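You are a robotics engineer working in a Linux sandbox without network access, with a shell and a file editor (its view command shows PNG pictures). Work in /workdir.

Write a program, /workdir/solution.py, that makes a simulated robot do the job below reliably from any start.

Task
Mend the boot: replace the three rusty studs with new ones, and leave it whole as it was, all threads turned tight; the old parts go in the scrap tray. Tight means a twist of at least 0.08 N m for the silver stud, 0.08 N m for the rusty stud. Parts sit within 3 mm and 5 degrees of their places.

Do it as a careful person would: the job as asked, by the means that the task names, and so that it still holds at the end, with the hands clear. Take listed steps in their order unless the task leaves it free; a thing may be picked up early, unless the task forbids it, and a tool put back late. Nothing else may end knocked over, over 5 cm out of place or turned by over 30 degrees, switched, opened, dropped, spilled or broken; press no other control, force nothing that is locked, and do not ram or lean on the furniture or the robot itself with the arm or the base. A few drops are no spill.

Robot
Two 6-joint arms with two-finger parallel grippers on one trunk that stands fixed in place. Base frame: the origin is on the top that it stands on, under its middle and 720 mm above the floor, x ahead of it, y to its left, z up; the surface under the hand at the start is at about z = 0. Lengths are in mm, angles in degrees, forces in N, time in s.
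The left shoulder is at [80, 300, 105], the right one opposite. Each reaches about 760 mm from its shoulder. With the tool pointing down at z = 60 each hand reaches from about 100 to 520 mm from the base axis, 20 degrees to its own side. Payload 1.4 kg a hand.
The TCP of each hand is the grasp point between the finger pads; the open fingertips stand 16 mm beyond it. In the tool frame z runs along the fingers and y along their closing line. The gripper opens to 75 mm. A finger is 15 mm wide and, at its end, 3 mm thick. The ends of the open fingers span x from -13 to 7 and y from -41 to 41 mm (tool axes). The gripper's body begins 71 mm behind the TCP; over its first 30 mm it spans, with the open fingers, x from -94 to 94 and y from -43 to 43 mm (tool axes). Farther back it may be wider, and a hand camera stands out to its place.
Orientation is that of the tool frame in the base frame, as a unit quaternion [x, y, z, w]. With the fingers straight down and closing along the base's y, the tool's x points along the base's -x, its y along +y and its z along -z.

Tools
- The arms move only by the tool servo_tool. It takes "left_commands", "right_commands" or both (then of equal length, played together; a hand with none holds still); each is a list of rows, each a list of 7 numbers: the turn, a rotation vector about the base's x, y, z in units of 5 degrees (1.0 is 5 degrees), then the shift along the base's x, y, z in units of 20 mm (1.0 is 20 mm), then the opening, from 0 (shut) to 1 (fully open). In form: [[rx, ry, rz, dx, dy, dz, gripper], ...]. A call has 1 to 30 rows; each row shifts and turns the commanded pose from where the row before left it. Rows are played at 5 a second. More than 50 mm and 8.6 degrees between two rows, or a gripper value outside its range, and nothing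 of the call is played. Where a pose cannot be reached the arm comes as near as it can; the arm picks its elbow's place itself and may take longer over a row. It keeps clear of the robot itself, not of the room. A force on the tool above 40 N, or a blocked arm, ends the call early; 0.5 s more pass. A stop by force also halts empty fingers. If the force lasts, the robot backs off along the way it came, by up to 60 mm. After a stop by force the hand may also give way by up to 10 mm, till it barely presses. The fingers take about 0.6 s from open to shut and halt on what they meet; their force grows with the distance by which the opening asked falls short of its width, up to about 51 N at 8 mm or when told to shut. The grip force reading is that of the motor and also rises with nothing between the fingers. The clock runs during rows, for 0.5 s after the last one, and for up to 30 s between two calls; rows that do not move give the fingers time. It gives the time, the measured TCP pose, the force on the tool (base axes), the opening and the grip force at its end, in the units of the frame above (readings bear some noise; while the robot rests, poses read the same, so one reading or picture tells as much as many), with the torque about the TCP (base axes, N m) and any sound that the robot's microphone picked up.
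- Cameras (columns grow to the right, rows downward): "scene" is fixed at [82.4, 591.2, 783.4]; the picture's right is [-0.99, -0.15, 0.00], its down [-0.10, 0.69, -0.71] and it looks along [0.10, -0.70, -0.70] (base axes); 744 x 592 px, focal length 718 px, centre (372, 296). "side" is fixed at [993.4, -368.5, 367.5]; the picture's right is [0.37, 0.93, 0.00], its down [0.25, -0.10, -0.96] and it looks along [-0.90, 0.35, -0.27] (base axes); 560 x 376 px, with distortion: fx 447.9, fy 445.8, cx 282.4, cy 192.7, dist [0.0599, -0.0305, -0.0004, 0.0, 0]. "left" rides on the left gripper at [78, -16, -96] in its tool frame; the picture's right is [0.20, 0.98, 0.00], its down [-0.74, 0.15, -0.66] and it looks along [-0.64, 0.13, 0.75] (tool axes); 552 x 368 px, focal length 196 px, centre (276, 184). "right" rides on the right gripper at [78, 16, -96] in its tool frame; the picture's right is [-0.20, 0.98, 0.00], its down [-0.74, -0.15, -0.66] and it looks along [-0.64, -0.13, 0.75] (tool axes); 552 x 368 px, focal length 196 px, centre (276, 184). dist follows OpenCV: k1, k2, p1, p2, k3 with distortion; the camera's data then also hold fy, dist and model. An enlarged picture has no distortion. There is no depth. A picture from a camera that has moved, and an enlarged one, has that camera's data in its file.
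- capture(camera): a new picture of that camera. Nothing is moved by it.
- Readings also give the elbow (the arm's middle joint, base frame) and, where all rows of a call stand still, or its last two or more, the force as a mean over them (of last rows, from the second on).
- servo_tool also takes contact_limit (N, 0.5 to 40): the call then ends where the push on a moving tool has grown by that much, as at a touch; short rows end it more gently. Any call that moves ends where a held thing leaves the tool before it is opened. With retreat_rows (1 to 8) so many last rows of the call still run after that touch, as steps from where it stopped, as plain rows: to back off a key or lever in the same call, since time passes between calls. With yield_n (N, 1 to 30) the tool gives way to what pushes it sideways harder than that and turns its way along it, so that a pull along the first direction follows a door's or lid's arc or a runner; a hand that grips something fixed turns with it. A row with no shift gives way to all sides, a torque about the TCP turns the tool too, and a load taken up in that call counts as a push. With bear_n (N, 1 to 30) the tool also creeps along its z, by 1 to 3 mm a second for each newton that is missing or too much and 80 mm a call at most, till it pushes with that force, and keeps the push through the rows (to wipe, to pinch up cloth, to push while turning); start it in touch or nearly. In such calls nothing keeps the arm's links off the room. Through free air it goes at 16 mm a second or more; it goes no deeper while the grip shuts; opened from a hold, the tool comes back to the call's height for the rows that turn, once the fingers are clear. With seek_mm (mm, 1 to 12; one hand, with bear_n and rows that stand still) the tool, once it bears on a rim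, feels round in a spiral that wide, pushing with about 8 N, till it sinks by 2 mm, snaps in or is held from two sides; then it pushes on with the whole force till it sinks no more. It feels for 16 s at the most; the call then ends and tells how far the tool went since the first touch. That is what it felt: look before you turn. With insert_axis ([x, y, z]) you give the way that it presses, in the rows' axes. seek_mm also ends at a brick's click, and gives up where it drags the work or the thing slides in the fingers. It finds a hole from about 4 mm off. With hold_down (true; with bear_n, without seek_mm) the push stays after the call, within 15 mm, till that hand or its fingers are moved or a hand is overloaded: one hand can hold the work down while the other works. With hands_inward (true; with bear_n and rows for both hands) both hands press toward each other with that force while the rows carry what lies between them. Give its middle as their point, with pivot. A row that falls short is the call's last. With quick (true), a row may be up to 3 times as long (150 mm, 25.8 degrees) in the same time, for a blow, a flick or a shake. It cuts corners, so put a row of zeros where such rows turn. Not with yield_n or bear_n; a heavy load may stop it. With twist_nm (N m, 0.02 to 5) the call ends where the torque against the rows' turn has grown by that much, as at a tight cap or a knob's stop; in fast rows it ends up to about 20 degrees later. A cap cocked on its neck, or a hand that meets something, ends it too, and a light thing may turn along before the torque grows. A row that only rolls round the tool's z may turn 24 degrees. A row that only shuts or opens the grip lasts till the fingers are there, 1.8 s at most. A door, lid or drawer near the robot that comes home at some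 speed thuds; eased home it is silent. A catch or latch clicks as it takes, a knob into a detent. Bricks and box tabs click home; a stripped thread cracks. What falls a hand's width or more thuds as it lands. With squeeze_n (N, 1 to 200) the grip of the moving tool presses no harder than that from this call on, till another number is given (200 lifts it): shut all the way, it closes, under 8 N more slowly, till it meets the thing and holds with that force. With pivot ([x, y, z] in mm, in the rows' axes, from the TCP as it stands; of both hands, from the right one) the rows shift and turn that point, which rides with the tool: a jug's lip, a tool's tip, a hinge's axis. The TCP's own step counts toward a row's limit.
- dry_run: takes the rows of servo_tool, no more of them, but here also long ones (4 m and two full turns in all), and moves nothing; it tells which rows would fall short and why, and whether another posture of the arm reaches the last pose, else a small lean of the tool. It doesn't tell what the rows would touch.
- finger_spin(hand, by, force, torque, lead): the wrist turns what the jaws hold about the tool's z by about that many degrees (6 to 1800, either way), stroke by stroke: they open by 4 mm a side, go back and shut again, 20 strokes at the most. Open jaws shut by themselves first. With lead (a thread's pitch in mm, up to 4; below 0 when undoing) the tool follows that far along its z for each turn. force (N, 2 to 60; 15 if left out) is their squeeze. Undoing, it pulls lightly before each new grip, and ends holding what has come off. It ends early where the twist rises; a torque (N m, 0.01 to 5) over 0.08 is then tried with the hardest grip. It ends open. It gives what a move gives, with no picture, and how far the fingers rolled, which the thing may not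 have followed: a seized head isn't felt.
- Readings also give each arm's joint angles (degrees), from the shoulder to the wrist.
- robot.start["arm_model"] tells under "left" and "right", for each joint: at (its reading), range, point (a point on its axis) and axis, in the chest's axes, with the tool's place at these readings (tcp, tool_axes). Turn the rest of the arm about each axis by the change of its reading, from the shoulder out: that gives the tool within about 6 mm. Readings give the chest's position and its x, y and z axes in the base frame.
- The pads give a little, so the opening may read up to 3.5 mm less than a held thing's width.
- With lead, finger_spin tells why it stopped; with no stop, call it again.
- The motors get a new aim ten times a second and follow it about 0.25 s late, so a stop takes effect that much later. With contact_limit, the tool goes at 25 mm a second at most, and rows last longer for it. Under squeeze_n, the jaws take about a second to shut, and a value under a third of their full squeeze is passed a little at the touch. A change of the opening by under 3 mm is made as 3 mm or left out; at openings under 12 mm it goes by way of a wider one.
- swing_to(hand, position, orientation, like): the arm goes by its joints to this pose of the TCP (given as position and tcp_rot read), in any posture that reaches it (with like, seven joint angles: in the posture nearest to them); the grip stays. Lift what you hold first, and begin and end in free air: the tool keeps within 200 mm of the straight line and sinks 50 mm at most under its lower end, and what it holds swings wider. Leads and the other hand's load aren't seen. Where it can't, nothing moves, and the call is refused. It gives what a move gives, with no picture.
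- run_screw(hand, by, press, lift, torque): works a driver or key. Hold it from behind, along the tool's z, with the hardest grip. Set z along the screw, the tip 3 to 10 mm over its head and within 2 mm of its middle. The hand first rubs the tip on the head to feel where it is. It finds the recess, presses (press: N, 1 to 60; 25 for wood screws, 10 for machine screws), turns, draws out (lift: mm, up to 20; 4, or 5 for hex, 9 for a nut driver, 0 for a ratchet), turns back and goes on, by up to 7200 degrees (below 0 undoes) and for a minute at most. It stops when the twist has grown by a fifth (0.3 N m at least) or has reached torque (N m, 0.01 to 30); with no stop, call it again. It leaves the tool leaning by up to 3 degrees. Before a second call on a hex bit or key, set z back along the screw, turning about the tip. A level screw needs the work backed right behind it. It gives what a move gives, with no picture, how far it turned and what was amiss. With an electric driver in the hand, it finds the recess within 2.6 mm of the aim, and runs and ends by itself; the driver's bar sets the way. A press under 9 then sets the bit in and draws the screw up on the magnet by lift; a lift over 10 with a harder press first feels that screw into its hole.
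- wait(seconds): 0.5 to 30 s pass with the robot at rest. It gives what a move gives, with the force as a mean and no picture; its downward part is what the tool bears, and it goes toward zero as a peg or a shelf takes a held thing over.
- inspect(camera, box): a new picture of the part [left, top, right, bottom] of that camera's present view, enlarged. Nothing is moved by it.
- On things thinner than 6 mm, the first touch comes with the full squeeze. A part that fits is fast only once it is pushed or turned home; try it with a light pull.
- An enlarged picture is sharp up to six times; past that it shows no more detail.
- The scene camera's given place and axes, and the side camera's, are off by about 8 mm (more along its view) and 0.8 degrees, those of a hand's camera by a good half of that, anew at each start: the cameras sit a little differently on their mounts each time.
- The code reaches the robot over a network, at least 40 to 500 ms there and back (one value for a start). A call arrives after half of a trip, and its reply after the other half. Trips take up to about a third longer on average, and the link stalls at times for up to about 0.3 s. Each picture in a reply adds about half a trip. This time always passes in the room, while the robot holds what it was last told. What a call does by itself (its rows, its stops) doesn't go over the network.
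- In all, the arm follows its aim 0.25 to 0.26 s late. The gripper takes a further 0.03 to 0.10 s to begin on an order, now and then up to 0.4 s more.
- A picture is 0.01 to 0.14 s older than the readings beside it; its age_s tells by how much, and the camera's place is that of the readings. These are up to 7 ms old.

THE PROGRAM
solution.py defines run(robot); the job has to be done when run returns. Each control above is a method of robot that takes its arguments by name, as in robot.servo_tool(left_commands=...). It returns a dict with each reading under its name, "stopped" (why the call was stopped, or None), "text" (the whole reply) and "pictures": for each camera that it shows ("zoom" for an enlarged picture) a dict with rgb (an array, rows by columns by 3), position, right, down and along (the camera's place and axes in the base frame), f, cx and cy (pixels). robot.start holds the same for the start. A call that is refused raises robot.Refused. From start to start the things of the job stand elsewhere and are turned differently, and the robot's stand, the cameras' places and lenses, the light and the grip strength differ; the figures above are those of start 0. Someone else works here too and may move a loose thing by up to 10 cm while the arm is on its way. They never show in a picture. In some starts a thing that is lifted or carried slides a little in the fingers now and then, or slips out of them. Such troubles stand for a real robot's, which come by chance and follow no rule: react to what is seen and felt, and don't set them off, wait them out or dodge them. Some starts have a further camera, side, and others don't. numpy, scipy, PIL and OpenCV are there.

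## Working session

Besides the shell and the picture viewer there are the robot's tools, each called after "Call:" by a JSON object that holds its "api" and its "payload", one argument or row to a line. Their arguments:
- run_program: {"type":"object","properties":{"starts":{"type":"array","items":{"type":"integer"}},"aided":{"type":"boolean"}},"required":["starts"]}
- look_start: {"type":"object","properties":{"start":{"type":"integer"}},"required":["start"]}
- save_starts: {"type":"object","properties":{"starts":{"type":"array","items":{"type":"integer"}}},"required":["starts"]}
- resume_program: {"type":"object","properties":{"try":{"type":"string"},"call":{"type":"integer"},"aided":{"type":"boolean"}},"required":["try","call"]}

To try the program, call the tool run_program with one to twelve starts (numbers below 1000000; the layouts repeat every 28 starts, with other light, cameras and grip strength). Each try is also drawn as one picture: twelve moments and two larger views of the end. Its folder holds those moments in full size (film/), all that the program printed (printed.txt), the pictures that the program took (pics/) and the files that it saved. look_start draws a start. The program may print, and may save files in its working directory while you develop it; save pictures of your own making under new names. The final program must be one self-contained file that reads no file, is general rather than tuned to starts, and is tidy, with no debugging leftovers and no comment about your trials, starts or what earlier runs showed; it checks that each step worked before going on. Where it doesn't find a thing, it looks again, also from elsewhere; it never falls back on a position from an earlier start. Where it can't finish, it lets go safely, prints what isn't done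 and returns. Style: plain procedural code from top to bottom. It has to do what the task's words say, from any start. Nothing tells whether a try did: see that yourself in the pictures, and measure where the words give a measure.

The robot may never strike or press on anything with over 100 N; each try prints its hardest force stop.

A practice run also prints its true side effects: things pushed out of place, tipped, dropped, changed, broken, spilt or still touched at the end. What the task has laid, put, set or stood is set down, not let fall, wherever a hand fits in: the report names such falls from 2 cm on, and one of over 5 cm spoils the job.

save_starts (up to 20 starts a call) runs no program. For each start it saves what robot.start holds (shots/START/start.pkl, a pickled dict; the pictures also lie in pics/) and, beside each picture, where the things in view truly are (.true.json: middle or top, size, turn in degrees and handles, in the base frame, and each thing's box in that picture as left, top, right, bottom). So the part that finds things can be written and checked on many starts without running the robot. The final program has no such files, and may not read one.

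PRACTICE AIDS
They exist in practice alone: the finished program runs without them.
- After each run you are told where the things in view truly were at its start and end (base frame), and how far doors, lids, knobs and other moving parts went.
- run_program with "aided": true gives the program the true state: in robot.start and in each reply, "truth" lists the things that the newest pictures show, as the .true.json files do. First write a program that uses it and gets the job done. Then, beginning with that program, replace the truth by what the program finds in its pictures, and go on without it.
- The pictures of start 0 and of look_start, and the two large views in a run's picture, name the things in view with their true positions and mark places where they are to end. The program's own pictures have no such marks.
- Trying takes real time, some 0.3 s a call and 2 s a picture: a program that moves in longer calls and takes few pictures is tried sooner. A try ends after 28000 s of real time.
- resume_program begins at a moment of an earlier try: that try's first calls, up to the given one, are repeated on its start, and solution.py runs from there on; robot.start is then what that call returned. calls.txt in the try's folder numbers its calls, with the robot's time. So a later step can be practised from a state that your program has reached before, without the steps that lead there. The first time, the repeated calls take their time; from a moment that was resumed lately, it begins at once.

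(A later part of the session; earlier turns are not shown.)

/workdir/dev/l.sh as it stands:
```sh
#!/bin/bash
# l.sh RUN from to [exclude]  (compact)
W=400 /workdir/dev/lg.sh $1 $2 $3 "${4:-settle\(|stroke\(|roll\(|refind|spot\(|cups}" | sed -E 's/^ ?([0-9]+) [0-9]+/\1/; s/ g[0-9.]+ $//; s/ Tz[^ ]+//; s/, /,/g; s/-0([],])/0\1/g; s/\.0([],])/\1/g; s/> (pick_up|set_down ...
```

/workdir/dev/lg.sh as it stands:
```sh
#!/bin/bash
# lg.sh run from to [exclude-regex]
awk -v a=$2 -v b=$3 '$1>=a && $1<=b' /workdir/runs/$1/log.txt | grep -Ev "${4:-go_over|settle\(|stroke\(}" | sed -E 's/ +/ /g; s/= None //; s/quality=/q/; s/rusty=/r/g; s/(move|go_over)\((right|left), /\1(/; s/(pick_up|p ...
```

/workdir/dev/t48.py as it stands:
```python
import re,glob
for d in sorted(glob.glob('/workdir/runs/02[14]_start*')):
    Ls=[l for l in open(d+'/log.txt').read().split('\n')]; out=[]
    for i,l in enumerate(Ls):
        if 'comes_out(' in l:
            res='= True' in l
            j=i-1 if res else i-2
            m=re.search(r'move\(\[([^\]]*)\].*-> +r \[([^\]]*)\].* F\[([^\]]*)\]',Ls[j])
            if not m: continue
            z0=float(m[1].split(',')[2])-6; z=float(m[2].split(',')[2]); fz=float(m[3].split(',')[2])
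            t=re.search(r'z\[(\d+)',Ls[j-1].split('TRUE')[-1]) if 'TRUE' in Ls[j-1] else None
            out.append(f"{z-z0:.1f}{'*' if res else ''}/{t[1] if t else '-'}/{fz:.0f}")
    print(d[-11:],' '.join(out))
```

```bash
cd /workdir; sed -i 's/m=re.search(r.move.*/m=re.search(r"move\\(right, \\[([^\\]]*)\\].*-> +r \\[([^\\]]*)\\].* F\\[([^\\]]*)\\]",Ls[j])/' dev/t48.py; python3 dev/t48.py; W=220 dev/l.sh 024_start36 85 125 "refind|spot\(|cups"
```

```text
/021_start1 6.9*/-/-1 -0.1/113/-6 0.2/113/-6 0.2/113/-6 0.2/114/-6 5.7*/114/-1 0.2/112/-7 -0.1/112/-8 0.0/113/-7 0.1/113/-8 4.2*/114/-2
021_start12 3.5*/-/-1 0.5/112/-4 0.2/112/-4 0.3/113/-0 -0.1/113/-4 0.6/114/-4 6.9*/117/-2 -0.3/112/-8 -0.2/113/-7 5.7*/114/-2
/021_start2 6.6*/-/-4 0.0/112/-7 0.0/113/-7 -0.1/113/-5 6.4*/114/-1 0.3/113/-6 5.7*/114/-1
021_start23 7.6*/-/-2 -0.2/112/-6 0.2/113/-7 5.0*/114/-2 0.0/113/-6 5.1*/114/-2
/021_start3 11.2*/-/-2 5.4*/-/-1 5.1*/115/-3
/021_start8 4.3*/-/-1 6.2*/-/-0 -0.3/112/-6 0.2/113/-4 0.1/113/-6 0.0/113/-6 4.9*/114/-0
024_start29 6.1*/-/-2 5.3*/-/-2 0.4/113/-8 0.3/113/-7 0.3/113/-7 0.2/114/-7 5.6*/114/-2
024_start30 9.9*/-/-2 -0.5/112/-6 -0.3/113/-6 -0.2/113/-4 6.2*/114/-2 0.1/113/-4 0.1/113/-5 2.6/114/-1 3.0/116/-2
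024_start31 7.4*/-/-2 4.9*/-/-4 0.1/112/-5 0.3/113/-6 6.0*/114/-3
024_start33 7.0*/-/-2 0.0/112/-7 -0.1/113/-6 -0.1/113/-6 7.0*/114/-2 0.1/112/-7 0.0/113/-6 5.3*/116/-3
024_start36 3.0/-/-2 6.5*/-/-1 8.0*/-/-3 -0.3/112/-6 0.2/113/-4 0.0/113/-5 6.8*/115/-1
024_start40 4.9*/-/-1 -0.3/112/0 0.0/113/-1 0.3/113/-3 0.5/113/-6 0.3/114/-2 9.1*/120/-2 3.6*/114/-0
024_start45 -0.1/112/-2 0.0/112/-5 0.0/112/-0 -0.5/113/-6 -0.1/113/-4 -0.3/113/-5 0.0/113/-1 -0.2/113/-5 -0.2/113/-6 -0.2/114/-4 4.8*/114/-2 0.3/113/-9 0.2/113/-5 6.4*/115/-1 0.2/113/-7 0.2/113/-6 5.2*/115/-0
024_start46 4.8*/-/-0 0.2/113/-6 -0.1/113/-5 0.1/114/-6 4.8*/115/-2 0.0/112/-9 0.1/113/-7 -0.1/113/-7 0.6/113/-8 0.7/113/-8 0.4/113/-9 0.6/113/-6 0.4/114/-5 5.2*/114/-2
024_start51 3.7*/-/-1 -0.3/112/-6 0.0/113/-7 7.2*/114/-2 0.3/112/-6 0.3/113/-5 6.6*/114/-2
024_start53 0.0/112/-1 0.1/112/-5 0.0/113/-6 -0.3/113/-4 6.2*/114/-2 0.1/112/-5 0.4/113/-2 5.6*/115/-3 0.2/112/-6 0.3/113/-7 0.1/113/-7 4.0*/114/-2
85 shut(left,35) = 15.80 -> l [163.1,80.4,135.2] <y-146 z[-0.09,-0.06,-0.99]> F[1.1,-1.2,0.9] w15.8
86 roll(plan,34.90,12,0.50) = False -> l [163.3,79.9,134.2] <y35 z[0.09,0.06,-0.99]> F[1.5,-3.5,1.3] w16.2
86 stroke(plan,1,35,12,0.50) = False out6.17 TRUE rusty [150,78,126] yaw-26.0 tilt1 z[114,139] 
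88 roll(plan,-145.02,20) = False -> l [163.7,80.2,134.7] <y-145 z[-0.09,-0.06,-0.99]> F[0.9,-2.6,1.6] w31.0
89 settle(left,[162.8,80.4,121.8],<y-145 z[-0.09,-0.06,-0.99]>,[0,0,13],1.30,2) -> l [163.7,80,134.8] <y-145 z[-0.09,-0.06,-0.99]> F[0.9,-2.6,1.6] w31.0
90 shut(left,35) = 15.80 -> l [162.9,80.3,134.3] <y-145 z[-0.09,-0.06,-0.99]> F[0.6,-0.5,0.1] w15.8
91 roll(plan,34.90,12,0.50) = False -> l [163.4,79.6,134.8] <y35 z[0.1,0.05,-0.99]> F[0.9,-3.5,2.7] w16.2
91 stroke(plan,1,35,12,0.50) = False out6.67 TRUE rusty [150,78,128] yaw154.0 tilt1 z[115,140] 
93 roll(plan,-145.16,20) = False -> l [164,80.9,133.6] <y-145 z[-0.09,-0.06,-0.99]> F[1,-2.1,0.8] w31.0
94 settle(left,[162.8,80.2,121.8],<y-145 z[-0.09,-0.06,-0.99]>,[0,0,13],1.30,2) -> l [164,81.1,133.4] <y-145 z[-0.09,-0.06,-0.99]> F[1,-2.1,0.8] w31.0
95 shut(left,35) = 15.80 -> l [162.6,80.9,134.2] <y-146 z[-0.09,-0.06,-0.99]> F[2.4,-1.9,1.4] w15.8
96 roll(plan,34.90,12,0.50) = False -> l [161.3,81.2,135.9] <y35 z[0.09,0.06,-0.99]> F[0.3,-1.8,1.2] w15.8
96 stroke(plan,1,35,12,0.50) = False out7.17 TRUE rusty [149,80,129] yaw-26.0 tilt1 z[117,142] 
98 move([161.7,79.5,156.9],<y35 z[0.09,0.06,-0.99]>) -> l [160.6,79.4,157.8] <y34 z[0.09,0.04,-1]> F[0.9,-1,-1.2] w31.0
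98 > draw_out(0)
99 go_over([248.4,431.9,181],<y35 z[0,0,-1]>) -> l [244.2,430.3,179.9] <y35 z[0.06,0.05,-1]> F[-0.5,-1.8,-0.9] w31.0
100 go_over([157.6,60.9,181],<y75 z[0,0,-1]>) -> r [156.2,60.2,181] <y75 z[0.04,0.2,-0.98]> F[-1,-1.9,-1.3] w74.9
102 seated_stud(right,0,5.50) = {out=6.19 flats=32.25} TRUE rusty [150,78,126] yaw-28.0 tilt0 z[114,138] 
104 go_over([161.7,76.4,163],<y-270 z[0,0.34,-0.94]>) -> r [162.8,76.2,159.9] <y90 z[0,0.33,-0.94]> F[-1.1,-1.1,-0.3] w31.0
106 move([161.5,76.7,149],<y90 z[0,0.34,-0.94]>) -> r [162.2,76.1,150.1] <y89 z[0,0.34,-0.94]> F[0.3,4,2] w31.0
108 move([161.5,76.8,137],<y90 z[0,0.34,-0.94]>) -> r [160.7,76.3,136.5] <y90 z[0,0.34,-0.94]> F[1.2,3.9,1.4] w31.0
108 settle(right,[161.5,81.2,124.8],<y90 z[0,0.34,-0.94]>,[0,0,13],1.30,2) -> r [160.7,76.3,136.5] <y90 z[0,0.34,-0.94]> F[1.2,3.9,1.4] w31.0
109 shut(right,30) = 16.20 -> r [160.6,75.9,135.4] <y90 z[0,0.35,-0.94]> F[0.9,1.7,0.4] w16.2
110 move([160.6,75.9,141.4],<y90 z[0,0.35,-0.94]>) -> r [161,75.4,138.4] <y90 z[0,0.34,-0.94]> F[-1,-0.8,-2.1] w16.2
111 move([160.6,75.9,135.4],<y90 z[0,0.35,-0.94]>) -> r [160.1,76.3,135.6] <y90 z[0,0.35,-0.94]> F[1,3.6,0.2] w16.2
111 comes_out(0) = False -> r [160.1,76.3,135.6] <y90 z[0,0.35,-0.94]> F[1,3.6,0.2] w16.2
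111 PRINT take_out: the old stud did not come out
112 > take_out(0)
112 > unscrew(0)
112 > begin_strokes(0)
113 go_over([257,-334.7,181],<y-10 z[0,0,-1]>) -> r [256.4,-333.6,179.4] <y-10 z[0.12,-0.02,-0.99]> F[0.9,-0.8,1.3] w31.3
114 go_over([153.1,99.3,181],<y-65 z[0,0,-1]>) -> l [151.5,101.8,182.5] <y-66 z[0.04,-0.11,-0.99]> F[0.1,0.9,-1.2] w31.0
117 move([160.6,82.1,160.9],<y-65 z[0.04,-0.09,-0.99]>) -> l [160.8,80.4,161.9] <y-65 z[0.05,-0.1,-0.99]> F[0.2,0.8,1.1] w31.0
119 seated_stud(left,0,2.75) = {out=6.12 flats=30.34} TRUE rusty [150,78,126] yaw-31.0 tilt0 z[114,138] 
120 move([160.6,81.5,135],<y-65 z[0.04,-0.09,-0.99]>) -> l [159.2,82,134.4] <y-65 z[0.04,-0.09,-1]> F[0.4,-2.4,1.4] w31.0
120 < begin_strokes = {hand=left k=0 lean=6 least=-165.20 greatest=34.80 merit=164.00 yaw=-65.20 out=6.12 flats=30.34} 
122 roll(plan,-149.66,20) = False -> l [162.4,79.4,133.9] <y-150 z[-0.08,-0.05,-1]> F[1,-1.3,1.2] w31.0
125 settle(left,[161.1,80.9,121.8],<y-150 z[-0.09,-0.05,-0.99]>,[0,0,13],1.30,2) -> l [163.5,79.5,135.1] <y-150 z[-0.09,-0.06,-0.99]> F[1.1,-1.5,0] w31.0
```

```bash
cd /workdir; sed -n 300,306p runs/024_start30/calls.txt | cut -c1-600; ls runs/024_start30; W=220 dev/l.sh 024_start30 630 667 "refind|spot\(|cups|settle|roll" | head -70
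```

```text
300 516.2 s capture
301 517.1 s servo_tool
302 519.2 s servo_tool
303 522.0 s servo_tool
304 523.2 s servo_tool
305 525.2 s servo_tool
306 525.3 s capture
calls.txt
film
film.png
log.txt
pics
pk
printed.txt
solution.py
st
630 shut(right,20) = 16.40 -> r [214.5,23.6,132.5] <y-175 z[0,0.01,-1]> F[0.7,-1.3,0.2] w16.4
631 stroke(plan,-1,20,12,-1.50) = False out1.26 TRUE silver [225,22,122] yaw-54.0 tilt0 z[110,135] 
637 shut(right,20) = 16.40 -> r [213.6,22.4,133] <y-175 z[0,0.01,-1]> F[-1.5,-0.9,0.6] w16.4
639 stroke(plan,-1,20,7,-1.50) = False out0.60 TRUE silver [225,22,122] yaw65.0 tilt0 z[109,134] 
643 shut(right,20) = 19.20 -> r [214.8,22.2,130.3] <y-175 z[0,0,-1]> F[-0.3,1,0.7] w19.2
645 stroke(plan,-1,20,7,-1.50) = False out-0.07 TRUE silver [233,15,120] yaw-176.0 tilt0 z[107,132] 
651 shut(right,20) = 19.20 -> r [218.2,19,129.9] <y-176 z[0,-0.01,-1]> F[-2,-2.4,0] w19.2
652 STOP stopped in row 30 (right hand): the torque grew by the amount asked; the commanded pose is now the measured one
652 stroke(plan,-1,20,7,-1.50) = True out-0.63 TRUE silver [238,9,118] yaw-14.0 tilt0 z[106,131] 
652 > holds_twist(plan)
658 shut(right,19) = 16.40 -> r [219.1,16.9,130.9] <y-197 z[-0.01,-0.01,-1]> F[0.5,1.5,1.8] w16.4
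660 < holds_twist = True 
662 move([219.4,17.1,156.5],<y-203 z[0,0,-1]>) -> r [220.1,19.1,157.2] <y-203 z[0,0.01,-1]> F[-0.4,-2.4,-1.8] w31.1
664 seated_stud(right,3,0.00) = {out=0.27 flats=46.16} TRUE silver [239,8,120] yaw-14.0 tilt0 z[108,133] 
664 > gather_scrap(2)
664 > view_tray()
665 go_over([377.4,-179.9,181],<y21 z[0,0,-1]>) -> r [382.3,-179.9,183] <y21 z[0.09,0.03,-1]> F[-2.3,-0.3,-1.9] w31.1
666 < view_tray = ([391.2,-169.6,21],[343.2,-167.6,21]) 
666 > clear_hands()
667 go_over([257,-334.7,181],<y-10 z[0,0,-1]>) -> r [250.5,-333.6,181.5] <y-10 z[-0.02,0.01,-1]> F[1.2,0.1,2.2] w31.1
667 PRINT Not done: seat 5 has no tight new stud
667 END real 1663 cpu 49
```

```bash
cd /workdir; W=220 dev/l.sh 024_start30 631 660 "spot\(|cups" | head -70; echo; W=220 dev/l.sh 024_start40 490 545 "spot\(|cups" | head -90
```

```text
631 roll(plan,-55.47,12,-1.50) = False -> r [213.6,24.9,132.5] <y-55 z[-0.02,0.02,-1]> F[0.3,2.9,1.4] w16.4
631 stroke(plan,-1,20,12,-1.50) = False out1.26 TRUE silver [225,22,122] yaw-54.0 tilt0 z[110,135] 
633 roll(plan,184.94,20) = False -> r [212.8,21.4,131.9] <y-175 z[0,0,-1]> F[0,2.8,0.8] w31.5
634 refind q0.63 d [0.4,0.1,-0.2] [0,0.3,0.1]
636 settle(right,[214.4,22.6,119.1],<y-175 z[0,0,-1]>,[0,0,13],1.30,2) -> r [213.5,21.3,132.5] <y-175 z[0,0,-1]> F[-1.9,-3.6,-2.3] w31.5
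637 shut(right,20) = 16.40 -> r [213.6,22.4,133] <y-175 z[0,0.01,-1]> F[-1.5,-0.9,0.6] w16.4
639 roll(plan,-55.47,7,-1.50) = False -> r [213.1,24.4,132.7] <y-55 z[-0.02,0.02,-1]> F[2,1.6,1] w16.4
639 stroke(plan,-1,20,7,-1.50) = False out0.60 TRUE silver [225,22,122] yaw65.0 tilt0 z[109,134] 
641 roll(plan,184.80,20) = False -> r [213.6,21.6,131.1] <y-175 z[0,0,-1]> F[0.7,3.9,1.5] w31.5
642 refind q0.62 d [-0.5,-0.1,0.2] [0.1,-0.1,-0.1]
642 settle(right,[214.1,22.5,118.8],<y-175 z[0,0,-1]>,[0,0,13],1.30,2) -> r [213.8,21.7,130.9] <y-175 z[-0.01,0,-1]> F[0.7,3.9,1.5] w31.5
643 shut(right,20) = 19.20 -> r [214.8,22.2,130.3] <y-175 z[0,0,-1]> F[-0.3,1,0.7] w19.2
645 roll(plan,-55.47,7,-1.50) = False -> r [219.6,19,128.4] <y-56 z[0,0,-1]> F[0.4,-1.4,-2.1] w16.4
645 stroke(plan,-1,20,7,-1.50) = False out-0.07 TRUE silver [233,15,120] yaw-176.0 tilt0 z[107,132] 
647 roll(plan,184.15,20) = False -> r [213.3,21.2,131.3] <y-176 z[0,-0.01,-1]> F[1.5,2.7,0.7] w31.5
648 refind q0.64 d [8.5,-7.6,0] [0,-0.3,0.7]
650 settle(right,[218.6,18.9,118.5],<y-176 z[0,0,-1]>,[0,0,13],1.30,2) -> r [217.1,20.3,130.8] <y-176 z[-0.01,-0.01,-1]> F[-0.5,3.2,1.4] w31.5
651 shut(right,20) = 19.20 -> r [218.2,19,129.9] <y-176 z[0,-0.01,-1]> F[-2,-2.4,0] w19.2
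652 STOP stopped in row 30 (right hand): the torque grew by the amount asked; the commanded pose is now the measured one
652 roll(plan,-55.47,7,-1.50) = True -> r [221.2,15.4,126.3] <y-17 z[0,-0.01,-1]> F[0.1,-1.4,-0.7] w16.8 g19.0 stopped in row 30 (right hand): the torque grew by the amount asked; the commanded pose is now the measured o
652 stroke(plan,-1,20,7,-1.50) = True out-0.63 TRUE silver [238,9,118] yaw-14.0 tilt0 z[106,131] 
652 > holds_twist(plan)
654 roll(plan,162.57,20) = False -> r [216.5,22.4,130.7] <y-198 z[-0.01,-0.01,-1]> F[2.1,2.8,2.1] w30.8
655 refind q0.67 d [3.5,-5.3,0] [-0.4,-0.4,0.1]
657 settle(right,[219.4,17.1,118.5],<y-197 z[0,0,-1]>,[0,0,13],1.30,2) -> r [219.1,19.7,130.9] <y-197 z[-0.01,0,-1]> F[1.4,3.9,1.6] w30.8
658 shut(right,19) = 16.40 -> r [219.1,16.9,130.9] <y-197 z[-0.01,-0.01,-1]> F[0.5,1.5,1.8] w16.4
659 roll(plan,158.62,3,-0.50) = False -> r [218.1,16.8,130.5] <y-200 z[-0.01,-0.01,-1]> F[-0.4,-3.3,0.5] w16.4
660 roll(plan,155.62,3,-0.50) = False -> r [218.8,16.7,130.5] <y-203 z[-0.01,0,-1]> F[-0.9,-4,-0.5] w17.1
660 < holds_twist = True 

490 settle(left,[289.6,106.9,120.4],<y50 z[0.07,0.08,-0.99]>,[0,0,13],1.30,2) -> l [288.8,106.1,133.5] <y49 z[0.07,0.08,-0.99]> F[-0.8,0.8,-0.6] w31.3
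491 shut(left,20) = 16.50 -> l [288.9,106.8,133.5] <y50 z[0.07,0.08,-0.99]> F[-1.9,0.5,-0.3] w16.5
492 roll(plan,-130.04,12,-1.50) = False -> l [288.8,106.3,132] <y-130 z[-0.07,-0.1,-0.99]> F[2.7,-2.3,2.2] w16.5
492 stroke(plan,-1,20,12,-1.50) = False out2.34 TRUE silver [288,112,123] yaw-127.0 tilt0 z[110,135] 
494 roll(plan,50.38,20) = False -> l [288.2,105.6,132.7] <y51 z[0.06,0.08,-0.99]> F[3.5,-2,1.6] w31.3
495 refind q0.68 d [0,0.1,-0.1] [0.1,-0.2,0]
495 settle(left,[289.6,106.9,120.2],<y50 z[0.07,0.08,-0.99]>,[0,0,13],1.30,2) -> l [288.3,105.6,132.7] <y51 z[0.06,0.08,-0.99]> F[3.5,-2,1.6] w31.3
496 shut(left,20) = 16.50 -> l [288.2,105.8,132.9] <y51 z[0.06,0.08,-0.99]> F[2.5,-2.7,0.6] w16.5
497 roll(plan,-130.04,12,-1.50) = False -> l [289.4,107.9,131.4] <y-130 z[-0.07,-0.09,-0.99]> F[1.4,0.3,-0.6] w16.5
497 stroke(plan,-1,20,12,-1.50) = False out1.84 TRUE silver [288,112,122] yaw53.0 tilt0 z[110,135] 
499 roll(plan,50.14,20) = False -> l [288,105.6,132] <y50 z[0.06,0.08,-0.99]> F[-1.1,-0.8,-0.6] w31.3
500 refind q0.68 d [-0.2,0,-0.2] [0,0,0]
500 settle(left,[289.4,106.9,119.9],<y50 z[0.07,0.08,-0.99]>,[0,0,13],1.30,2) -> l [288,105.6,132.2] <y50 z[0.06,0.08,-0.99]> F[-1.1,-0.8,-0.6] w31.3
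501 shut(left,20) = 16.50 -> l [288.4,105.8,131.5] <y50 z[0.07,0.08,-0.99]> F[1.7,-1.5,0.1] w16.5
502 roll(plan,-130.04,12,-1.50) = False -> l [290.2,112.6,130.4] <y-129 z[-0.07,-0.07,-1]> F[2.8,0.3,-0.4] w16.5
502 stroke(plan,-1,20,12,-1.50) = False out1.34 TRUE silver [289,118,121] yaw-127.0 tilt0 z[109,134] 
504 roll(plan,50.77,20) = False -> l [288.4,107.7,133.1] <y51 z[0.06,0.08,-0.99]> F[-0.3,-0.2,-0.2] w30.5
505 refind q0.70 d [-2.2,4.6,0] [0,0.4,-1.1]
507 settle(left,[289.1,109.3,119.7],<y51 z[0.07,0.08,-0.99]>,[0,0,13],1.30,2) -> l [288.2,107.6,133] <y51 z[0.07,0.08,-0.99]> F[0.3,-1.3,1] w30.5
508 shut(left,20) = 16.50 -> l [287.9,108.1,133.1] <y51 z[0.06,0.08,-0.99]> F[1.9,-2,2.7] w16.5
509 roll(plan,-130.04,7,-1.50) = False -> l [290.2,111,131.6] <y-129 z[-0.06,-0.08,-0.99]> F[2.8,-0.8,-0.2] w16.5
509 stroke(plan,-1,20,7,-1.50) = False out0.84 TRUE silver [289,118,121] yaw53.0 tilt0 z[109,134] 
511 roll(plan,50.56,20) = False -> l [288.3,108.3,132.4] <y51 z[0.07,0.08,-0.99]> F[3.4,-2.5,2] w31.3
512 refind q0.69 d [0,0.5,0.8] [-0.5,0,-0.4]
512 settle(left,[289.5,109.7,119.4],<y51 z[0.07,0.08,-0.99]>,[0,0,13],1.30,2) -> l [288,108.2,132.2] <y51 z[0.06,0.08,-0.99]> F[3.4,-2.5,2] w31.3
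513 shut(left,20) = 16.50 -> l [287.4,108.8,131.4] <y51 z[0.07,0.09,-0.99]> F[1.2,-1.6,0.1] w16.5
514 roll(plan,-130.04,7,-1.50) = False -> l [286.3,118.5,128.2] <y-129 z[-0.09,-0.05,-1]> F[1.1,1.1,-1.3] w16.5
514 stroke(plan,-1,20,7,-1.50) = False out0.34 TRUE silver [285,126,119] yaw-127.0 tilt0 z[107,132] 
516 roll(plan,50.67,20) = False -> l [298.7,116.2,135.7] <y45 z[0.14,0.1,-0.98]> F[3.4,0.8,3.1] w32.7
517 refind q0.71 d [-5.9,8.8,-0.6] [-0.2,0.3,2.8]
519 settle(left,[276.5,108.9,119.2],<y51 z[0.07,0.08,-0.99]>,[0,0,13],1.30,2) -> l [294.4,108.6,136.8] <y47 z[0.17,0.09,-0.98]> F[6.2,-0.7,6.7] w31.9
520 shut(left,20) = 0.00 -> l [287.4,106.8,135.8] <y51 z[0.13,0.07,-0.99]> F[2.9,-0.1,3.2] w0.0
520 PRINT put_in: the fingers missed the stud
521 > put_in(0)
521 > screw_in(0)
521 > begin_strokes(0)
522 go_over([261.5,122.2,181],<y-41 z[0,0,-1]>) -> l [253.4,123.4,173.3] <y-40 z[0.05,-0.08,-1]> F[1,-0.3,-0.3] w31.1
523 refind q0.63 d [1.4,3.2,-0.3] [1.1,-0.4,0.2]
525 move([277.1,109.5,160.9],<y-36 z[0.08,-0.06,-0.99]>) -> l [270.4,113,157.9] <y-36 z[0.05,-0.05,-1]> F[-3.3,2.1,-1.3] w31.1
526 refind q0.61 d [0.9,0.7,0.9] [0.3,-0.7,0.4]
527 seated_stud(left,0,2.75) = {out=0.10 flats=38.30} TRUE silver [279,125,121] yaw-143.0 tilt0 z[108,133] 
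528 move([277.1,109.2,132],<y-36 z[0.08,-0.06,-0.99]>) -> l [277.6,107.1,133.4] <y-36 z[0.09,-0.06,-0.99]> F[2.6,-0.7,1.2] w31.1
528 < begin_strokes = {hand=left k=0 lean=6 least=-121.24 greatest=48.76 merit=103.70 yaw=-36.24 out=0.10 flats=38.30} 
530 roll(plan,38.30,20) = False -> l [277.4,106.8,129.5] <y38 z[0.07,0.07,-0.99]> F[1.2,-1.5,1] w31.1
531 refind q0.72 d [-0.9,-0.8,-0.1] [-1,0.4,-0.3]
531 settle(left,[278.6,107.9,119.1],<y38 z[0.08,0.06,-0.99]>,[0,0,13],1.30,2) -> l [278.1,106.8,131] <y38 z[0.08,0.08,-0.99]> F[1.2,-1.5,1] w31.1
532 shut(left,20) = 16.50 -> l [278,107.6,131.2] <y39 z[0.08,0.08,-0.99]> F[2.7,-2.1,1.6] w16.5
533 STOP stopped in row 17 (left hand): the torque grew by the amount asked; the commanded pose is now the measured one
533 roll(plan,-121.24,7,-1.50) = True -> l [276.6,118.3,127.9] <y-73 z[0.02,-0.07,-1]> F[0.1,0.7,-0.6] w16.5 g16.2 stopped in row 17 (left hand): the torque grew by the amount asked; the commanded pose is now the measure
533 stroke(plan,-1,20,7,-1.50) = True out-0.21 TRUE silver [277,135,119] yaw107.0 tilt0 z[106,131] 
533 > holds_twist(plan)
535 roll(plan,46.84,20) = False -> l [294.4,114.2,133.5] <y44 z[0.17,0.11,-0.98]> F[4.9,1.2,0.1] w32.1
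536 refind q0.69 d [-7.8,7.9,0.1] [-0.3,0.7,-0.7]
538 settle(left,[269.9,107.2,119],<y47 z[0.07,0.08,-0.99]>,[0,0,13],1.30,2) -> l [291.6,107.2,133.8] <y47 z[0.19,0.11,-0.98]> F[7.9,0.3,3.4] w31.3
539 shut(left,19) = 0.00 -> l [280.2,105.3,134.5] <y48 z[0.14,0.08,-0.99]> F[5.3,-0.3,1.3] w0.0
539 PRINT put_in: the fingers missed the stud
540 > put_in(0)
540 > screw_in(0)
540 > begin_strokes(0)
541 go_over([255.2,120.8,181],<y-43 z[0,0,-1]>) -> l [247.1,119.8,176.5] <y-42 z[0.06,-0.1,-0.99]> F[0.6,-0.3,1] w31.1
542 refind q0.63 d [3.3,7.5,-0.2] [0.8,0.5,-0.1]
544 move([273.4,108.6,160.9],<y-37 z[0.08,-0.06,-0.99]>) -> l [264.8,110.4,157.1] <y-37 z[0.05,-0.06,-1]> F[-2.2,0.9,-2.2] w31.1
545 refind q0.62 d [0.8,-0.5,-0.7] [0.1,-0.1,0.4]
```

```bash
cd /workdir; W=230 dev/l.sh 024_start36 585 700 "spot\(|cups|refind" | head -120
```

```text
586 move([220.5,-301.2,34.3],<y-248 z[0.19,0.08,-0.98]>) -> r [221,-304.2,35.2] <y-248 z[0.19,0.07,-0.98]> F[-1.8,-0.5,0.6] w39.2
589 settle(right,[223,-300.2,21.6],<y-248 z[0.19,0.08,-0.98]>,[0,0,13],1.30,3) -> r [221.8,-303.8,34.8] <y-249 z[0.2,0.08,-0.98]> F[0,0.7,-0.8] w39.2
590 move([220.5,-301.2,20.3],<y-248 z[0.19,0.08,-0.98]>) -> r [222.8,-303,20.3] <y-249 z[0.19,0.08,-0.98]> F[-0.9,-0.9,1.3] w39.2
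591 shut(right,25) = 23.40 -> r [223.6,-302.1,19.1] <y-248 z[0.2,0.08,-0.98]> F[0,-0.8,0.6] w23.4
592 move([223.6,-302.1,43.1],<y-248 z[0.19,0.08,-0.98]>) -> r [227.4,-302.3,44.8] <y-248 z[0.2,0.08,-0.98]> F[0.6,0.3,-0.9] w23.4
593 measure_held() = pic ([-2.9,1.9,11],<y57 z[-0.35,-0.93,-0.11]>) world ([226.9,-299.5,33.6],<y70 z[0.69,0.65,0.31]>)TRUE silver [218,-300,36] yaw160.0 tilt72 z[20,52] 
593 plan_standing(3) 
593 > lay_down()
594 go_over([197.9,-324.3,181],<y-10 z[0,0,-1]>) -> r [196.7,-322.7,180.4] <y-10 z[0.22,-0.04,-0.97]> F[-0.3,0.9,-1.4] w23.4
596 measure_held() = pic ([-2.8,1.9,11],<y57 z[-0.35,-0.93,-0.11]>) world ([202.2,-321.8,170.3],<y-45 z[0.15,-0.97,0.19]>)TRUE silver [189,-325,171] yaw48.0 tilt79 z[157,185] 
596 plan_laying(list16,([111.9,-544.7,13],[252.9,-619.7,13],[213.9,-339.2,13],[107.4,-516.2,13],[414.9,-60.2,13],[252.9,-546.2,13],[266.4,-48.2,13],[395.4,-513.2,13])) = ([269.1,-190.3,37.6],<y-35 z[0.01,0.06,-1]>) 
597 go_over([269.1,-190.3,72.6],<y-35 z[0.01,0.06,-1]>) -> r [267.3,-191.1,74.5] <y-36 z[0.01,0.05,-1]> F[0,0.2,1.4] w23.4
597 > set_down
598 move([269.1,-190.3,45.6],<y-35 z[0.01,0.06,-1]>) -> r [269.2,-191.3,46.3] <y-35 z[0.01,0.05,-1]> F[-1.1,0.8,1.9] w23.4
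599 move([269.1,-190.3,40.6],<y-35 z[0.01,0.06,-1]>) -> r [269.2,-190.3,39.8] <y-35 z[0.01,0.05,-1]> F[-0.6,-0.1,0.9] w23.4
600 move([269.1,-190.3,37.1],<y-35 z[0.01,0.06,-1]>) -> r [270,-191,37.8] <y-35 z[0.01,0.05,-1]> F[0,-0.2,0.6] w23.4
601 move([269.1,-190.3,33.6],<y-35 z[0.01,0.06,-1]>) -> r [270.1,-189.6,35.7] <y-35 z[0.02,0.05,-1]> F[-0.7,-1.6,4.1] w23.4
602 move([269.1,-190.3,30.1],<y-35 z[0.01,0.06,-1]>) -> r [271.1,-190.3,34.9] <y-35 z[0.02,0.05,-1]> F[0.3,-0.5,7] w23.4
603 move([271.1,-190.3,33.9],<y-35 z[0.01,0.06,-1]>) -> r [271.1,-190,35.2] <y-35 z[0.02,0.05,-1]> F[-3.6,-1.4,2.2] w23.4
605 move([271.8,-190.3,61],<y-35 z[0.02,0.05,-1]>) -> r [273.1,-190.6,59.6] <y-35 z[0.01,0.05,-1]> F[-0.9,0.6,-2.4] w34.2
605 < set_down = ([274.6,-189.5,24.3],<y-98 z[-0.25,-0.97,0.06]>) 
606 lying_stud = {p=[274.2,-190.5,25.9] R=<y-102 z[-0.21,-0.98,0.01]> q0.62 high=-0.67 rFalse} TRUE silver [265,-194,27] yaw-12.0 tilt90 z[14,39] 
606 < lay_down = {p=[274.2,-190.5,25.9] R=<y-102 z[-0.21,-0.98,0.01]> rFalse laid=True q0.62 high=-0.67 drift=[0,0,-0.7]} 
606 > pick_up
606 plan_grip = ([272.3,-199.2,34.7],<y-102 z[0.14,0.64,-0.76]>,31.00) 
608 go_over([272.3,-199.2,74.7],<y-102 z[0.14,0.64,-0.76]>) -> r [273.8,-200.8,74] <y-102 z[0.13,0.63,-0.76]> F[-0.6,0.6,1.7] w31.3
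609 lying_stud = {p=[276.4,-188.7,28.2] R=<y-106 z[-0.19,-0.98,-0.06]> q0.61 high=1.47 rFalse} TRUE silver [265,-194,27] yaw-12.0 tilt90 z[14,39] 
609 plan_grip = ([274.7,-197.7,36.8],<y-101 z[0.13,0.66,-0.74]>,31.00) 
610 move([274.7,-197.7,56.8],<y-101 z[0.13,0.66,-0.74]>) -> r [274.5,-197.8,53.8] <y-101 z[0.12,0.66,-0.74]> F[-0.7,1,0.7] w31.3
611 lying_stud = {p=[276.1,-188.2,27.8] R=<y-108 z[-0.21,-0.98,-0.07]> q0.54 high=0.99 rFalse} TRUE silver [265,-194,27] yaw-12.0 tilt90 z[14,39] 
611 plan_grip = ([274.2,-197.3,36.3],<y-102 z[0.14,0.66,-0.73]>,31.00) 
613 move([274.2,-197.3,50.3],<y-102 z[0.14,0.66,-0.73]>) -> r [274.2,-197.3,48.5] <y-102 z[0.13,0.67,-0.73]> F[1.2,-1.4,-0.4] w31.3
615 settle(right,[276,-188.6,40.7],<y-102 z[0.14,0.66,-0.73]>,[0,0,13],1.30,3) -> r [273.8,-196.6,49.4] <y-102 z[0.14,0.67,-0.73]> F[1.8,-2.2,-0.9] w31.3
616 move([274.2,-197.3,36.3],<y-102 z[0.14,0.66,-0.73]>) -> r [273.8,-197.2,40.5] <y-102 z[0.13,0.67,-0.73]> F[-3.1,-0.4,11.7] w31.0
617 move([274.2,-197.3,34.3],<y-102 z[0.14,0.66,-0.73]>) -> r [273.8,-196.7,40.4] <y-102 z[0.13,0.67,-0.73]> F[-4,-1.1,16.1] w31.0
617 PRINT put_in: the fingers met something beside a stud
617 > put_in(3)
617 > find_loose(False,2)
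618 go_over([200,-300,181],<y0 z[0,0,-1]>) -> r [200.5,-298.6,177.2] <y-1 z[0.25,0.01,-0.97]> F[0.2,0.9,-0.3] w31.3
620 lying_stud = {p=[255.1,-620.1,16] R=<y-224 z[-0.51,0.45,0.74]> q0.34 high=6.53 rFalse} TRUE none cpu2
621 lying_stud = {p=[221.8,-346.2,9.9] R=<y-230 z[-0.64,0.77,-0.02]> q0.63 high=1.33 rFalse} TRUE silver [211,-349,9] yaw-140.0 tilt90 z[0,17] 
621 < find_loose = {p=[221.8,-346.2,9.9] R=<y-230 z[-0.64,0.77,-0.02]> q0.63 high=1.33 rFalse} 
621 > pick_up
622 go_over([202.5,-340.7,181],<y-16 z[0,0,-1]>) -> r [200.4,-340.3,177.9] <y-16 z[0.19,-0.06,-0.98]> F[-0.3,0.9,-1.4] w31.3
624 lying_stud = {p=[221.8,-346.1,8.4] R=<y-230 z[-0.64,0.77,0]> q0.61 high=-0.09 rFalse} TRUE silver [211,-349,9] yaw-140.0 tilt90 z[0,17] 
624 plan_grip = ([220.7,-344.7,19.4],<y-140 z[0,0,-1]>,39) 
626 go_over([220.7,-344.7,59.4],<y-140 z[0,0,-1]>) -> r [223.2,-343.6,60.4] <y-140 z[0,0,-1]> F[-0.6,-0.5,2.3] w39.2
627 lying_stud = {p=[221.9,-345.4,7.8] R=<y-230 z[-0.64,0.77,0.03]> q0.54 high=-0.78 rFalse} TRUE silver [211,-349,9] yaw-140.0 tilt90 z[0,17] 
627 plan_grip = ([220.8,-344.1,18.7],<y-140 z[0,0,-1]>,39) 
628 move([220.8,-344.1,38.7],<y-140 z[0,0,-1]>) -> r [219.8,-342.2,35.7] <y-140 z[-0.01,0.01,-1]> F[1.1,0.4,0.6] w39.2
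629 lying_stud = {p=[221.9,-346,7.8] R=<y-231 z[-0.63,0.77,0.03]> q0.53 high=-0.88 rFalse} TRUE silver [211,-349,9] yaw-140.0 tilt90 z[0,17] 
629 plan_grip = ([220.8,-344.7,18.6],<y-141 z[0,0,-1]>,39) 
631 move([220.8,-344.7,32.6],<y-141 z[0,0,-1]>) -> r [220.6,-345.9,32.7] <y-141 z[0,0,-1]> F[0,2,0.1] w39.2
633 settle(right,[220.8,-344.7,19.6],<y-141 z[0,0,-1]>,[0,0,13],1.30,3) -> r [221,-345.2,31.8] <y-141 z[-0.01,0,-1]> F[-0.4,-0.7,-1.7] w39.2
634 move([220.8,-344.7,18.6],<y-141 z[0,0,-1]>) -> r [220.7,-344.3,17.3] <y-141 z[-0.01,0,-1]> F[1.1,0.7,1.2] w39.2
635 shut(right,25) = 23.80 -> r [221.1,-345.4,17.3] <y-141 z[0,0,-1]> F[0.7,0.1,2.1] w23.8
636 move([221.1,-345.4,41.3],<y-141 z[0,0,-1]>) -> r [221.7,-345.4,41] <y-141 z[0,0,-1]> F[1.5,0.7,0.4] w23.8
637 measure_held() = pic ([-0.8,1.8,10.1],<y89 z[-0.01,-1,-0.02]>) world ([222.2,-347.4,30.9],<y-230 z[-0.64,0.77,0.02]>)TRUE silver [211,-350,32] yaw-140.0 tilt90 z[24,41] 
637 plan_standing(3) 
637 > lay_down()
638 go_over([197.9,-324.3,181],<y-10 z[0,0,-1]>) -> r [195.6,-326.4,181.2] <y-10 z[0.23,-0.04,-0.97]> F[0.2,-0.4,-0.5] w23.8
640 measure_held() = pic ([-0.7,1.8,9.8],<y89 z[-0.01,-1,-0.03]>) world ([198.9,-325.2,171.8],<y-100 z[-0.17,-0.98,0.03]>)TRUE silver [186,-329,172] yaw-10.0 tilt88 z[161,183] 
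640 plan_laying(list15,([113.2,-545.8,13],[255.7,-617.8,13],[110.2,-515.8,13],[411.7,-58.3,13],[287.2,-184.3,13],[252.7,-547.3,13],[267.7,-50.8,13],[392.2,-517.3,13])) = ([269.7,-275,36.6],<y-36 z[-0.02,-0.02,-1]>) 
641 go_over([269.7,-275,71.6],<y-36 z[-0.02,-0.02,-1]>) -> r [267.8,-274.6,73.3] <y-35 z[-0.02,-0.02,-1]> F[0.1,-0.9,2] w23.8
641 > set_down
642 move([269.7,-275,44.6],<y-36 z[-0.02,-0.02,-1]>) -> r [270,-274,45] <y-36 z[-0.01,-0.02,-1]> F[0.5,-0.1,0.9] w23.8
643 move([269.7,-275,39.6],<y-36 z[-0.02,-0.02,-1]>) -> r [270.4,-274.9,40.4] <y-36 z[-0.02,-0.02,-1]> F[0.1,0.5,0.9] w23.8
644 move([269.7,-275,36.1],<y-36 z[-0.02,-0.02,-1]>) -> r [269.7,-275,36.4] <y-35 z[-0.02,-0.02,-1]> F[0,-0.8,0] w23.8
645 move([269.7,-275,32.6],<y-36 z[-0.02,-0.02,-1]>) -> r [270.8,-274.5,34.9] <y-35 z[-0.02,-0.02,-1]> F[-1.3,-1.7,5.7] w23.8
646 move([269.7,-275,29.1],<y-36 z[-0.02,-0.02,-1]>) -> r [270.8,-275.1,34.8] <y-35 z[-0.02,-0.02,-1]> F[0.8,1.1,8.6] w23.8
647 move([270.8,-275.1,33.8],<y-36 z[-0.02,-0.02,-1]>) -> r [270.6,-274.9,34.9] <y-35 z[-0.02,-0.02,-1]> F[-1.3,-0.7,4.6] w23.8
649 move([269.5,-275,59.2],<y-35 z[-0.02,-0.02,-1]>) -> r [269.6,-274.7,59.8] <y-35 z[-0.01,-0.02,-1]> F[-0.2,-0.8,-0.6] w34.9
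649 < set_down = ([272,-274,25],<y-124 z[-0.57,-0.82,0.05]>) 
650 lying_stud = {p=[271,-273.6,25.8] R=<y-125 z[-0.57,-0.82,0.01]> q0.52 high=-0.76 rFalse} TRUE silver [262,-278,27] yaw-34.0 tilt90 z[18,35] 
650 < lay_down = {p=[271,-273.6,25.8] R=<y-125 z[-0.57,-0.82,0.01]> rFalse laid=True q0.52 high=-0.76 drift=[0,0,-0.8]} 
650 > pick_up
650 plan_grip = ([265.4,-281.6,33.7],<y-125 z[0.41,0.59,-0.69]>,31.00) 
652 go_over([265.4,-281.6,73.7],<y-125 z[0.41,0.59,-0.69]>) -> r [265.7,-281.5,72.7] <y-124 z[0.4,0.59,-0.7]> F[-0.5,0.2,1.7] w31.0
653 lying_stud = {p=[274.3,-272.3,27.2] R=<y-124 z[-0.56,-0.83,-0.01]> q0.57 high=0.68 rFalse} TRUE silver [262,-278,27] yaw-34.0 tilt90 z[18,35] 
653 plan_grip = ([268.7,-280.4,34.9],<y-124 z[0.41,0.61,-0.68]>,31.00) 
654 move([268.7,-280.4,54.9],<y-124 z[0.41,0.61,-0.68]>) -> r [268.9,-278.7,53.5] <y-124 z[0.41,0.61,-0.68]> F[-1.1,-1.2,1.4] w31.0
655 lying_stud = {p=[274.2,-271.9,28.1] R=<y-123 z[-0.55,-0.83,-0.03]> q0.58 high=1.44 rFalse} TRUE silver [262,-278,27] yaw-34.0 tilt90 z[18,35] 
655 plan_grip = ([268.9,-279.9,36.1],<y-123 z[0.39,0.6,-0.7]>,31.00) 
657 move([268.9,-279.9,50.1],<y-123 z[0.39,0.6,-0.7]>) -> r [268.1,-278.2,48.8] <y-123 z[0.39,0.61,-0.69]> F[-1.5,-0.5,-1.6] w31.0
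658 settle(right,[274.1,-272.1,41],<y-123 z[0.39,0.6,-0.7]>,[0,0,13],1.30,3) -> r [269.8,-279.9,50.6] <y-123 z[0.39,0.61,-0.69]> F[-0.9,1.6,-0.7] w31.0
659 move([268.9,-279.9,36.1],<y-123 z[0.39,0.6,-0.7]>) -> r [268.8,-279.6,35.3] <y-123 z[0.39,0.61,-0.69]> F[0.3,0.8,0.9] w31.0
660 shut(right,25) = 18.40 -> r [267.6,-279.3,34.1] <y-123 z[0.39,0.6,-0.7]> F[0.2,-1.3,0.7] w18.4
661 move([267.6,-279.3,58.1],<y-123 z[0.39,0.6,-0.7]>) -> r [268.2,-279.2,56.5] <y-123 z[0.39,0.6,-0.7]> F[-0.3,-1.1,-0.9] w18.4
662 measure_held() = pic ([0.8,0.1,11.3],<y0 z[-0.74,0,-0.67]>) world ([273,-272,49.2],<y-123 z[-0.55,-0.83,-0.06]>)TRUE silver [261,-277,49] yaw-33.0 tilt90 z[40,58] 
662 plan_standing(3) = <y56 z[0.42,0.61,-0.67]> 
662 > stand_in_hole(3)
663 go_over([275,13.8,181],<y56 z[0,0,-1]>) -> r [275.3,5.6,185.7] <y56 z[0.12,0.18,-0.98]> F[1.6,1.3,0.5] w18.4
665 measure_held() = pic ([0.7,0,11.3],<y0 z[-0.74,0,-0.67]>) world ([275.5,7.5,175.9],<y55 z[0.33,0.48,0.81]>)TRUE silver [263,8,177] yaw146.0 tilt33 z[162,192] 
665 plan_standing(3) = <y56 z[0.42,0.62,-0.67]> 
666 go_over([282.1,22.8,160.6],<y56 z[0.42,0.62,-0.67]>) -> r [278.1,18.6,150.9] <y56 z[0.39,0.61,-0.69]> F[1.8,1.8,1.7] w18.4
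667 measure_held() = pic ([1.6,0.1,10.6],<y0 z[-0.74,0.01,-0.67]>) world ([281.6,24.1,142.4],<y55 z[0.01,0.02,1]>)TRUE silver [271,23,146] yaw147.0 tilt1 z[133,158] 
669 move([283.2,24.4,144.8],<y56 z[0.4,0.62,-0.67]>) -> r [280.2,23,145.5] <y57 z[0.4,0.62,-0.68]> F[0,-0.7,1.4] w18.4
670 measure_held() = pic ([1.4,0.1,10.8],<y0 z[-0.74,0.01,-0.68]>) world ([283.9,28.9,137.2],<y56 z[0,0,1]>)TRUE silver [271,28,139] yaw147.0 tilt2 z[127,152] 
672 move([282.9,24.4,137.8],<y57 z[0.4,0.62,-0.68]>) -> r [283.1,23.9,137.5] <y57 z[0.4,0.62,-0.68]> F[0.3,0.2,1.5] w18.4
673 measure_held() = pic ([1.5,0.1,10.5],<y-0 z[-0.73,0.01,-0.68]>) world ([286.5,29.6,129.2],<y56 z[-0.01,0,1]>)TRUE silver [273,31,131] yaw147.0 tilt2 z[118,144] 
675 settle(right,[287.2,29.6,116.5],<y57 z[0.4,0.62,-0.68]>,[9.2,0,17.6],1.00,3) -> r [282.9,23.8,135.8] <y57 z[0.4,0.62,-0.68]> F[-0.1,0,1.2] w18.4
676 move([283.6,23.9,130.2],<y57 z[0.4,0.62,-0.68]>) -> r [283.6,23.5,132.3] <y57 z[0.4,0.62,-0.68]> F[-1.7,-0.7,2.7] w16.2
677 move([285.8,27.2,130.2],<y57 z[0.4,0.62,-0.68]>) -> r [283.5,24,132.5] <y57 z[0.4,0.62,-0.68]> F[-4.5,-6.7,-0.5] w16.2
678 move([280.9,19.7,130.2],<y57 z[0.4,0.62,-0.68]>) -> r [283.2,23.4,132.6] <y57 z[0.41,0.63,-0.66]> F[2.6,3.7,0.2] w16.2
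679 move([286.4,28,130.2],<y57 z[0.4,0.62,-0.68]>) -> r [283.6,23.9,132.7] <y57 z[0.39,0.61,-0.68]> F[-3.6,-5.6,0.5] w16.2
680 move([283.4,23.7,131.1],<y57 z[0.4,0.62,-0.68]>) -> r [283.8,23.5,132.8] <y57 z[0.4,0.62,-0.68]> F[1.4,2.7,-1.3] w16.2
681 measure_held() ([1.5,0.1,10.5],<y-0 z[-0.73,0.01,-0.68]>) world ([287.3,29.2,124.6],<y56 z[-0.01,0,1]>)TRUE silver [273,29,126] yaw177.0 tilt0 z[114,138] 
681 PRINT put_in: the stud in the fingers is not seen clearly
681 > put_in(3)
681 plan_standing(3) = <y56 z[0.4,0.61,-0.68]> 
681 > stand_in_hole(3)
682 go_over([275.8,13.1,181],<y55 z[0,0,-1]>) -> r [276.4,11.8,182.2] <y56 z[0.13,0.17,-0.98]> F[-2,-2.2,-2.2] w16.2
684 measure_held() = pic ([1.3,0,10.8],<y-22 z[-0.67,0.01,-0.74]>) world ([281.2,20.3,169.9],<y84 z[0.24,0.43,0.87]>)TRUE silver [264,13,171] yaw171.0 tilt30 z[154,188] 
684 plan_standing(3) = <y56 z[0.37,0.56,-0.74]> 
685 go_over([283.6,16.5,161.4],<y56 z[0.37,0.56,-0.74]>) -> r [281.3,17.7,160.1] <y57 z[0.35,0.56,-0.75]> F[1.5,1.5,1.9] w16.2
686 measure_held() = pic ([1.6,0,10.5],<y-21 z[-0.68,0.02,-0.73]>) world ([284.3,22.6,151.3],<y84 z[0.02,0.03,1]>)TRUE silver [268,16,153] yaw172.0 tilt2 z[140,166] 
688 move([283.9,16.5,145.2],<y57 z[0.36,0.58,-0.73]>) -> r [283.4,17.2,143.8] <y57 z[0.36,0.58,-0.73]> F[0.3,1.9,1.8] w16.2
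689 measure_held() = pic ([1.2,0.1,10.9],<y-22 z[-0.67,0.01,-0.75]>) world ([286.7,22.8,135],<y85 z[0,-0.03,1]>)TRUE silver [270,16,137] yaw172.0 tilt2 z[124,149] 
691 move([283.3,15.9,138.4],<y57 z[0.36,0.56,-0.75]>) -> r [284.2,14.9,136.9] <y56 z[0.37,0.55,-0.75]> F[1.4,0.6,1.3] w16.2
692 measure_held() = pic ([1.3,0.1,10.8],<y-21 z[-0.7,-0.01,-0.72]>) world ([287.6,20.1,127.9],<y84 z[0.03,0.03,1]>)TRUE silver [272,12,130] yaw172.0 tilt1 z[117,142] 
```

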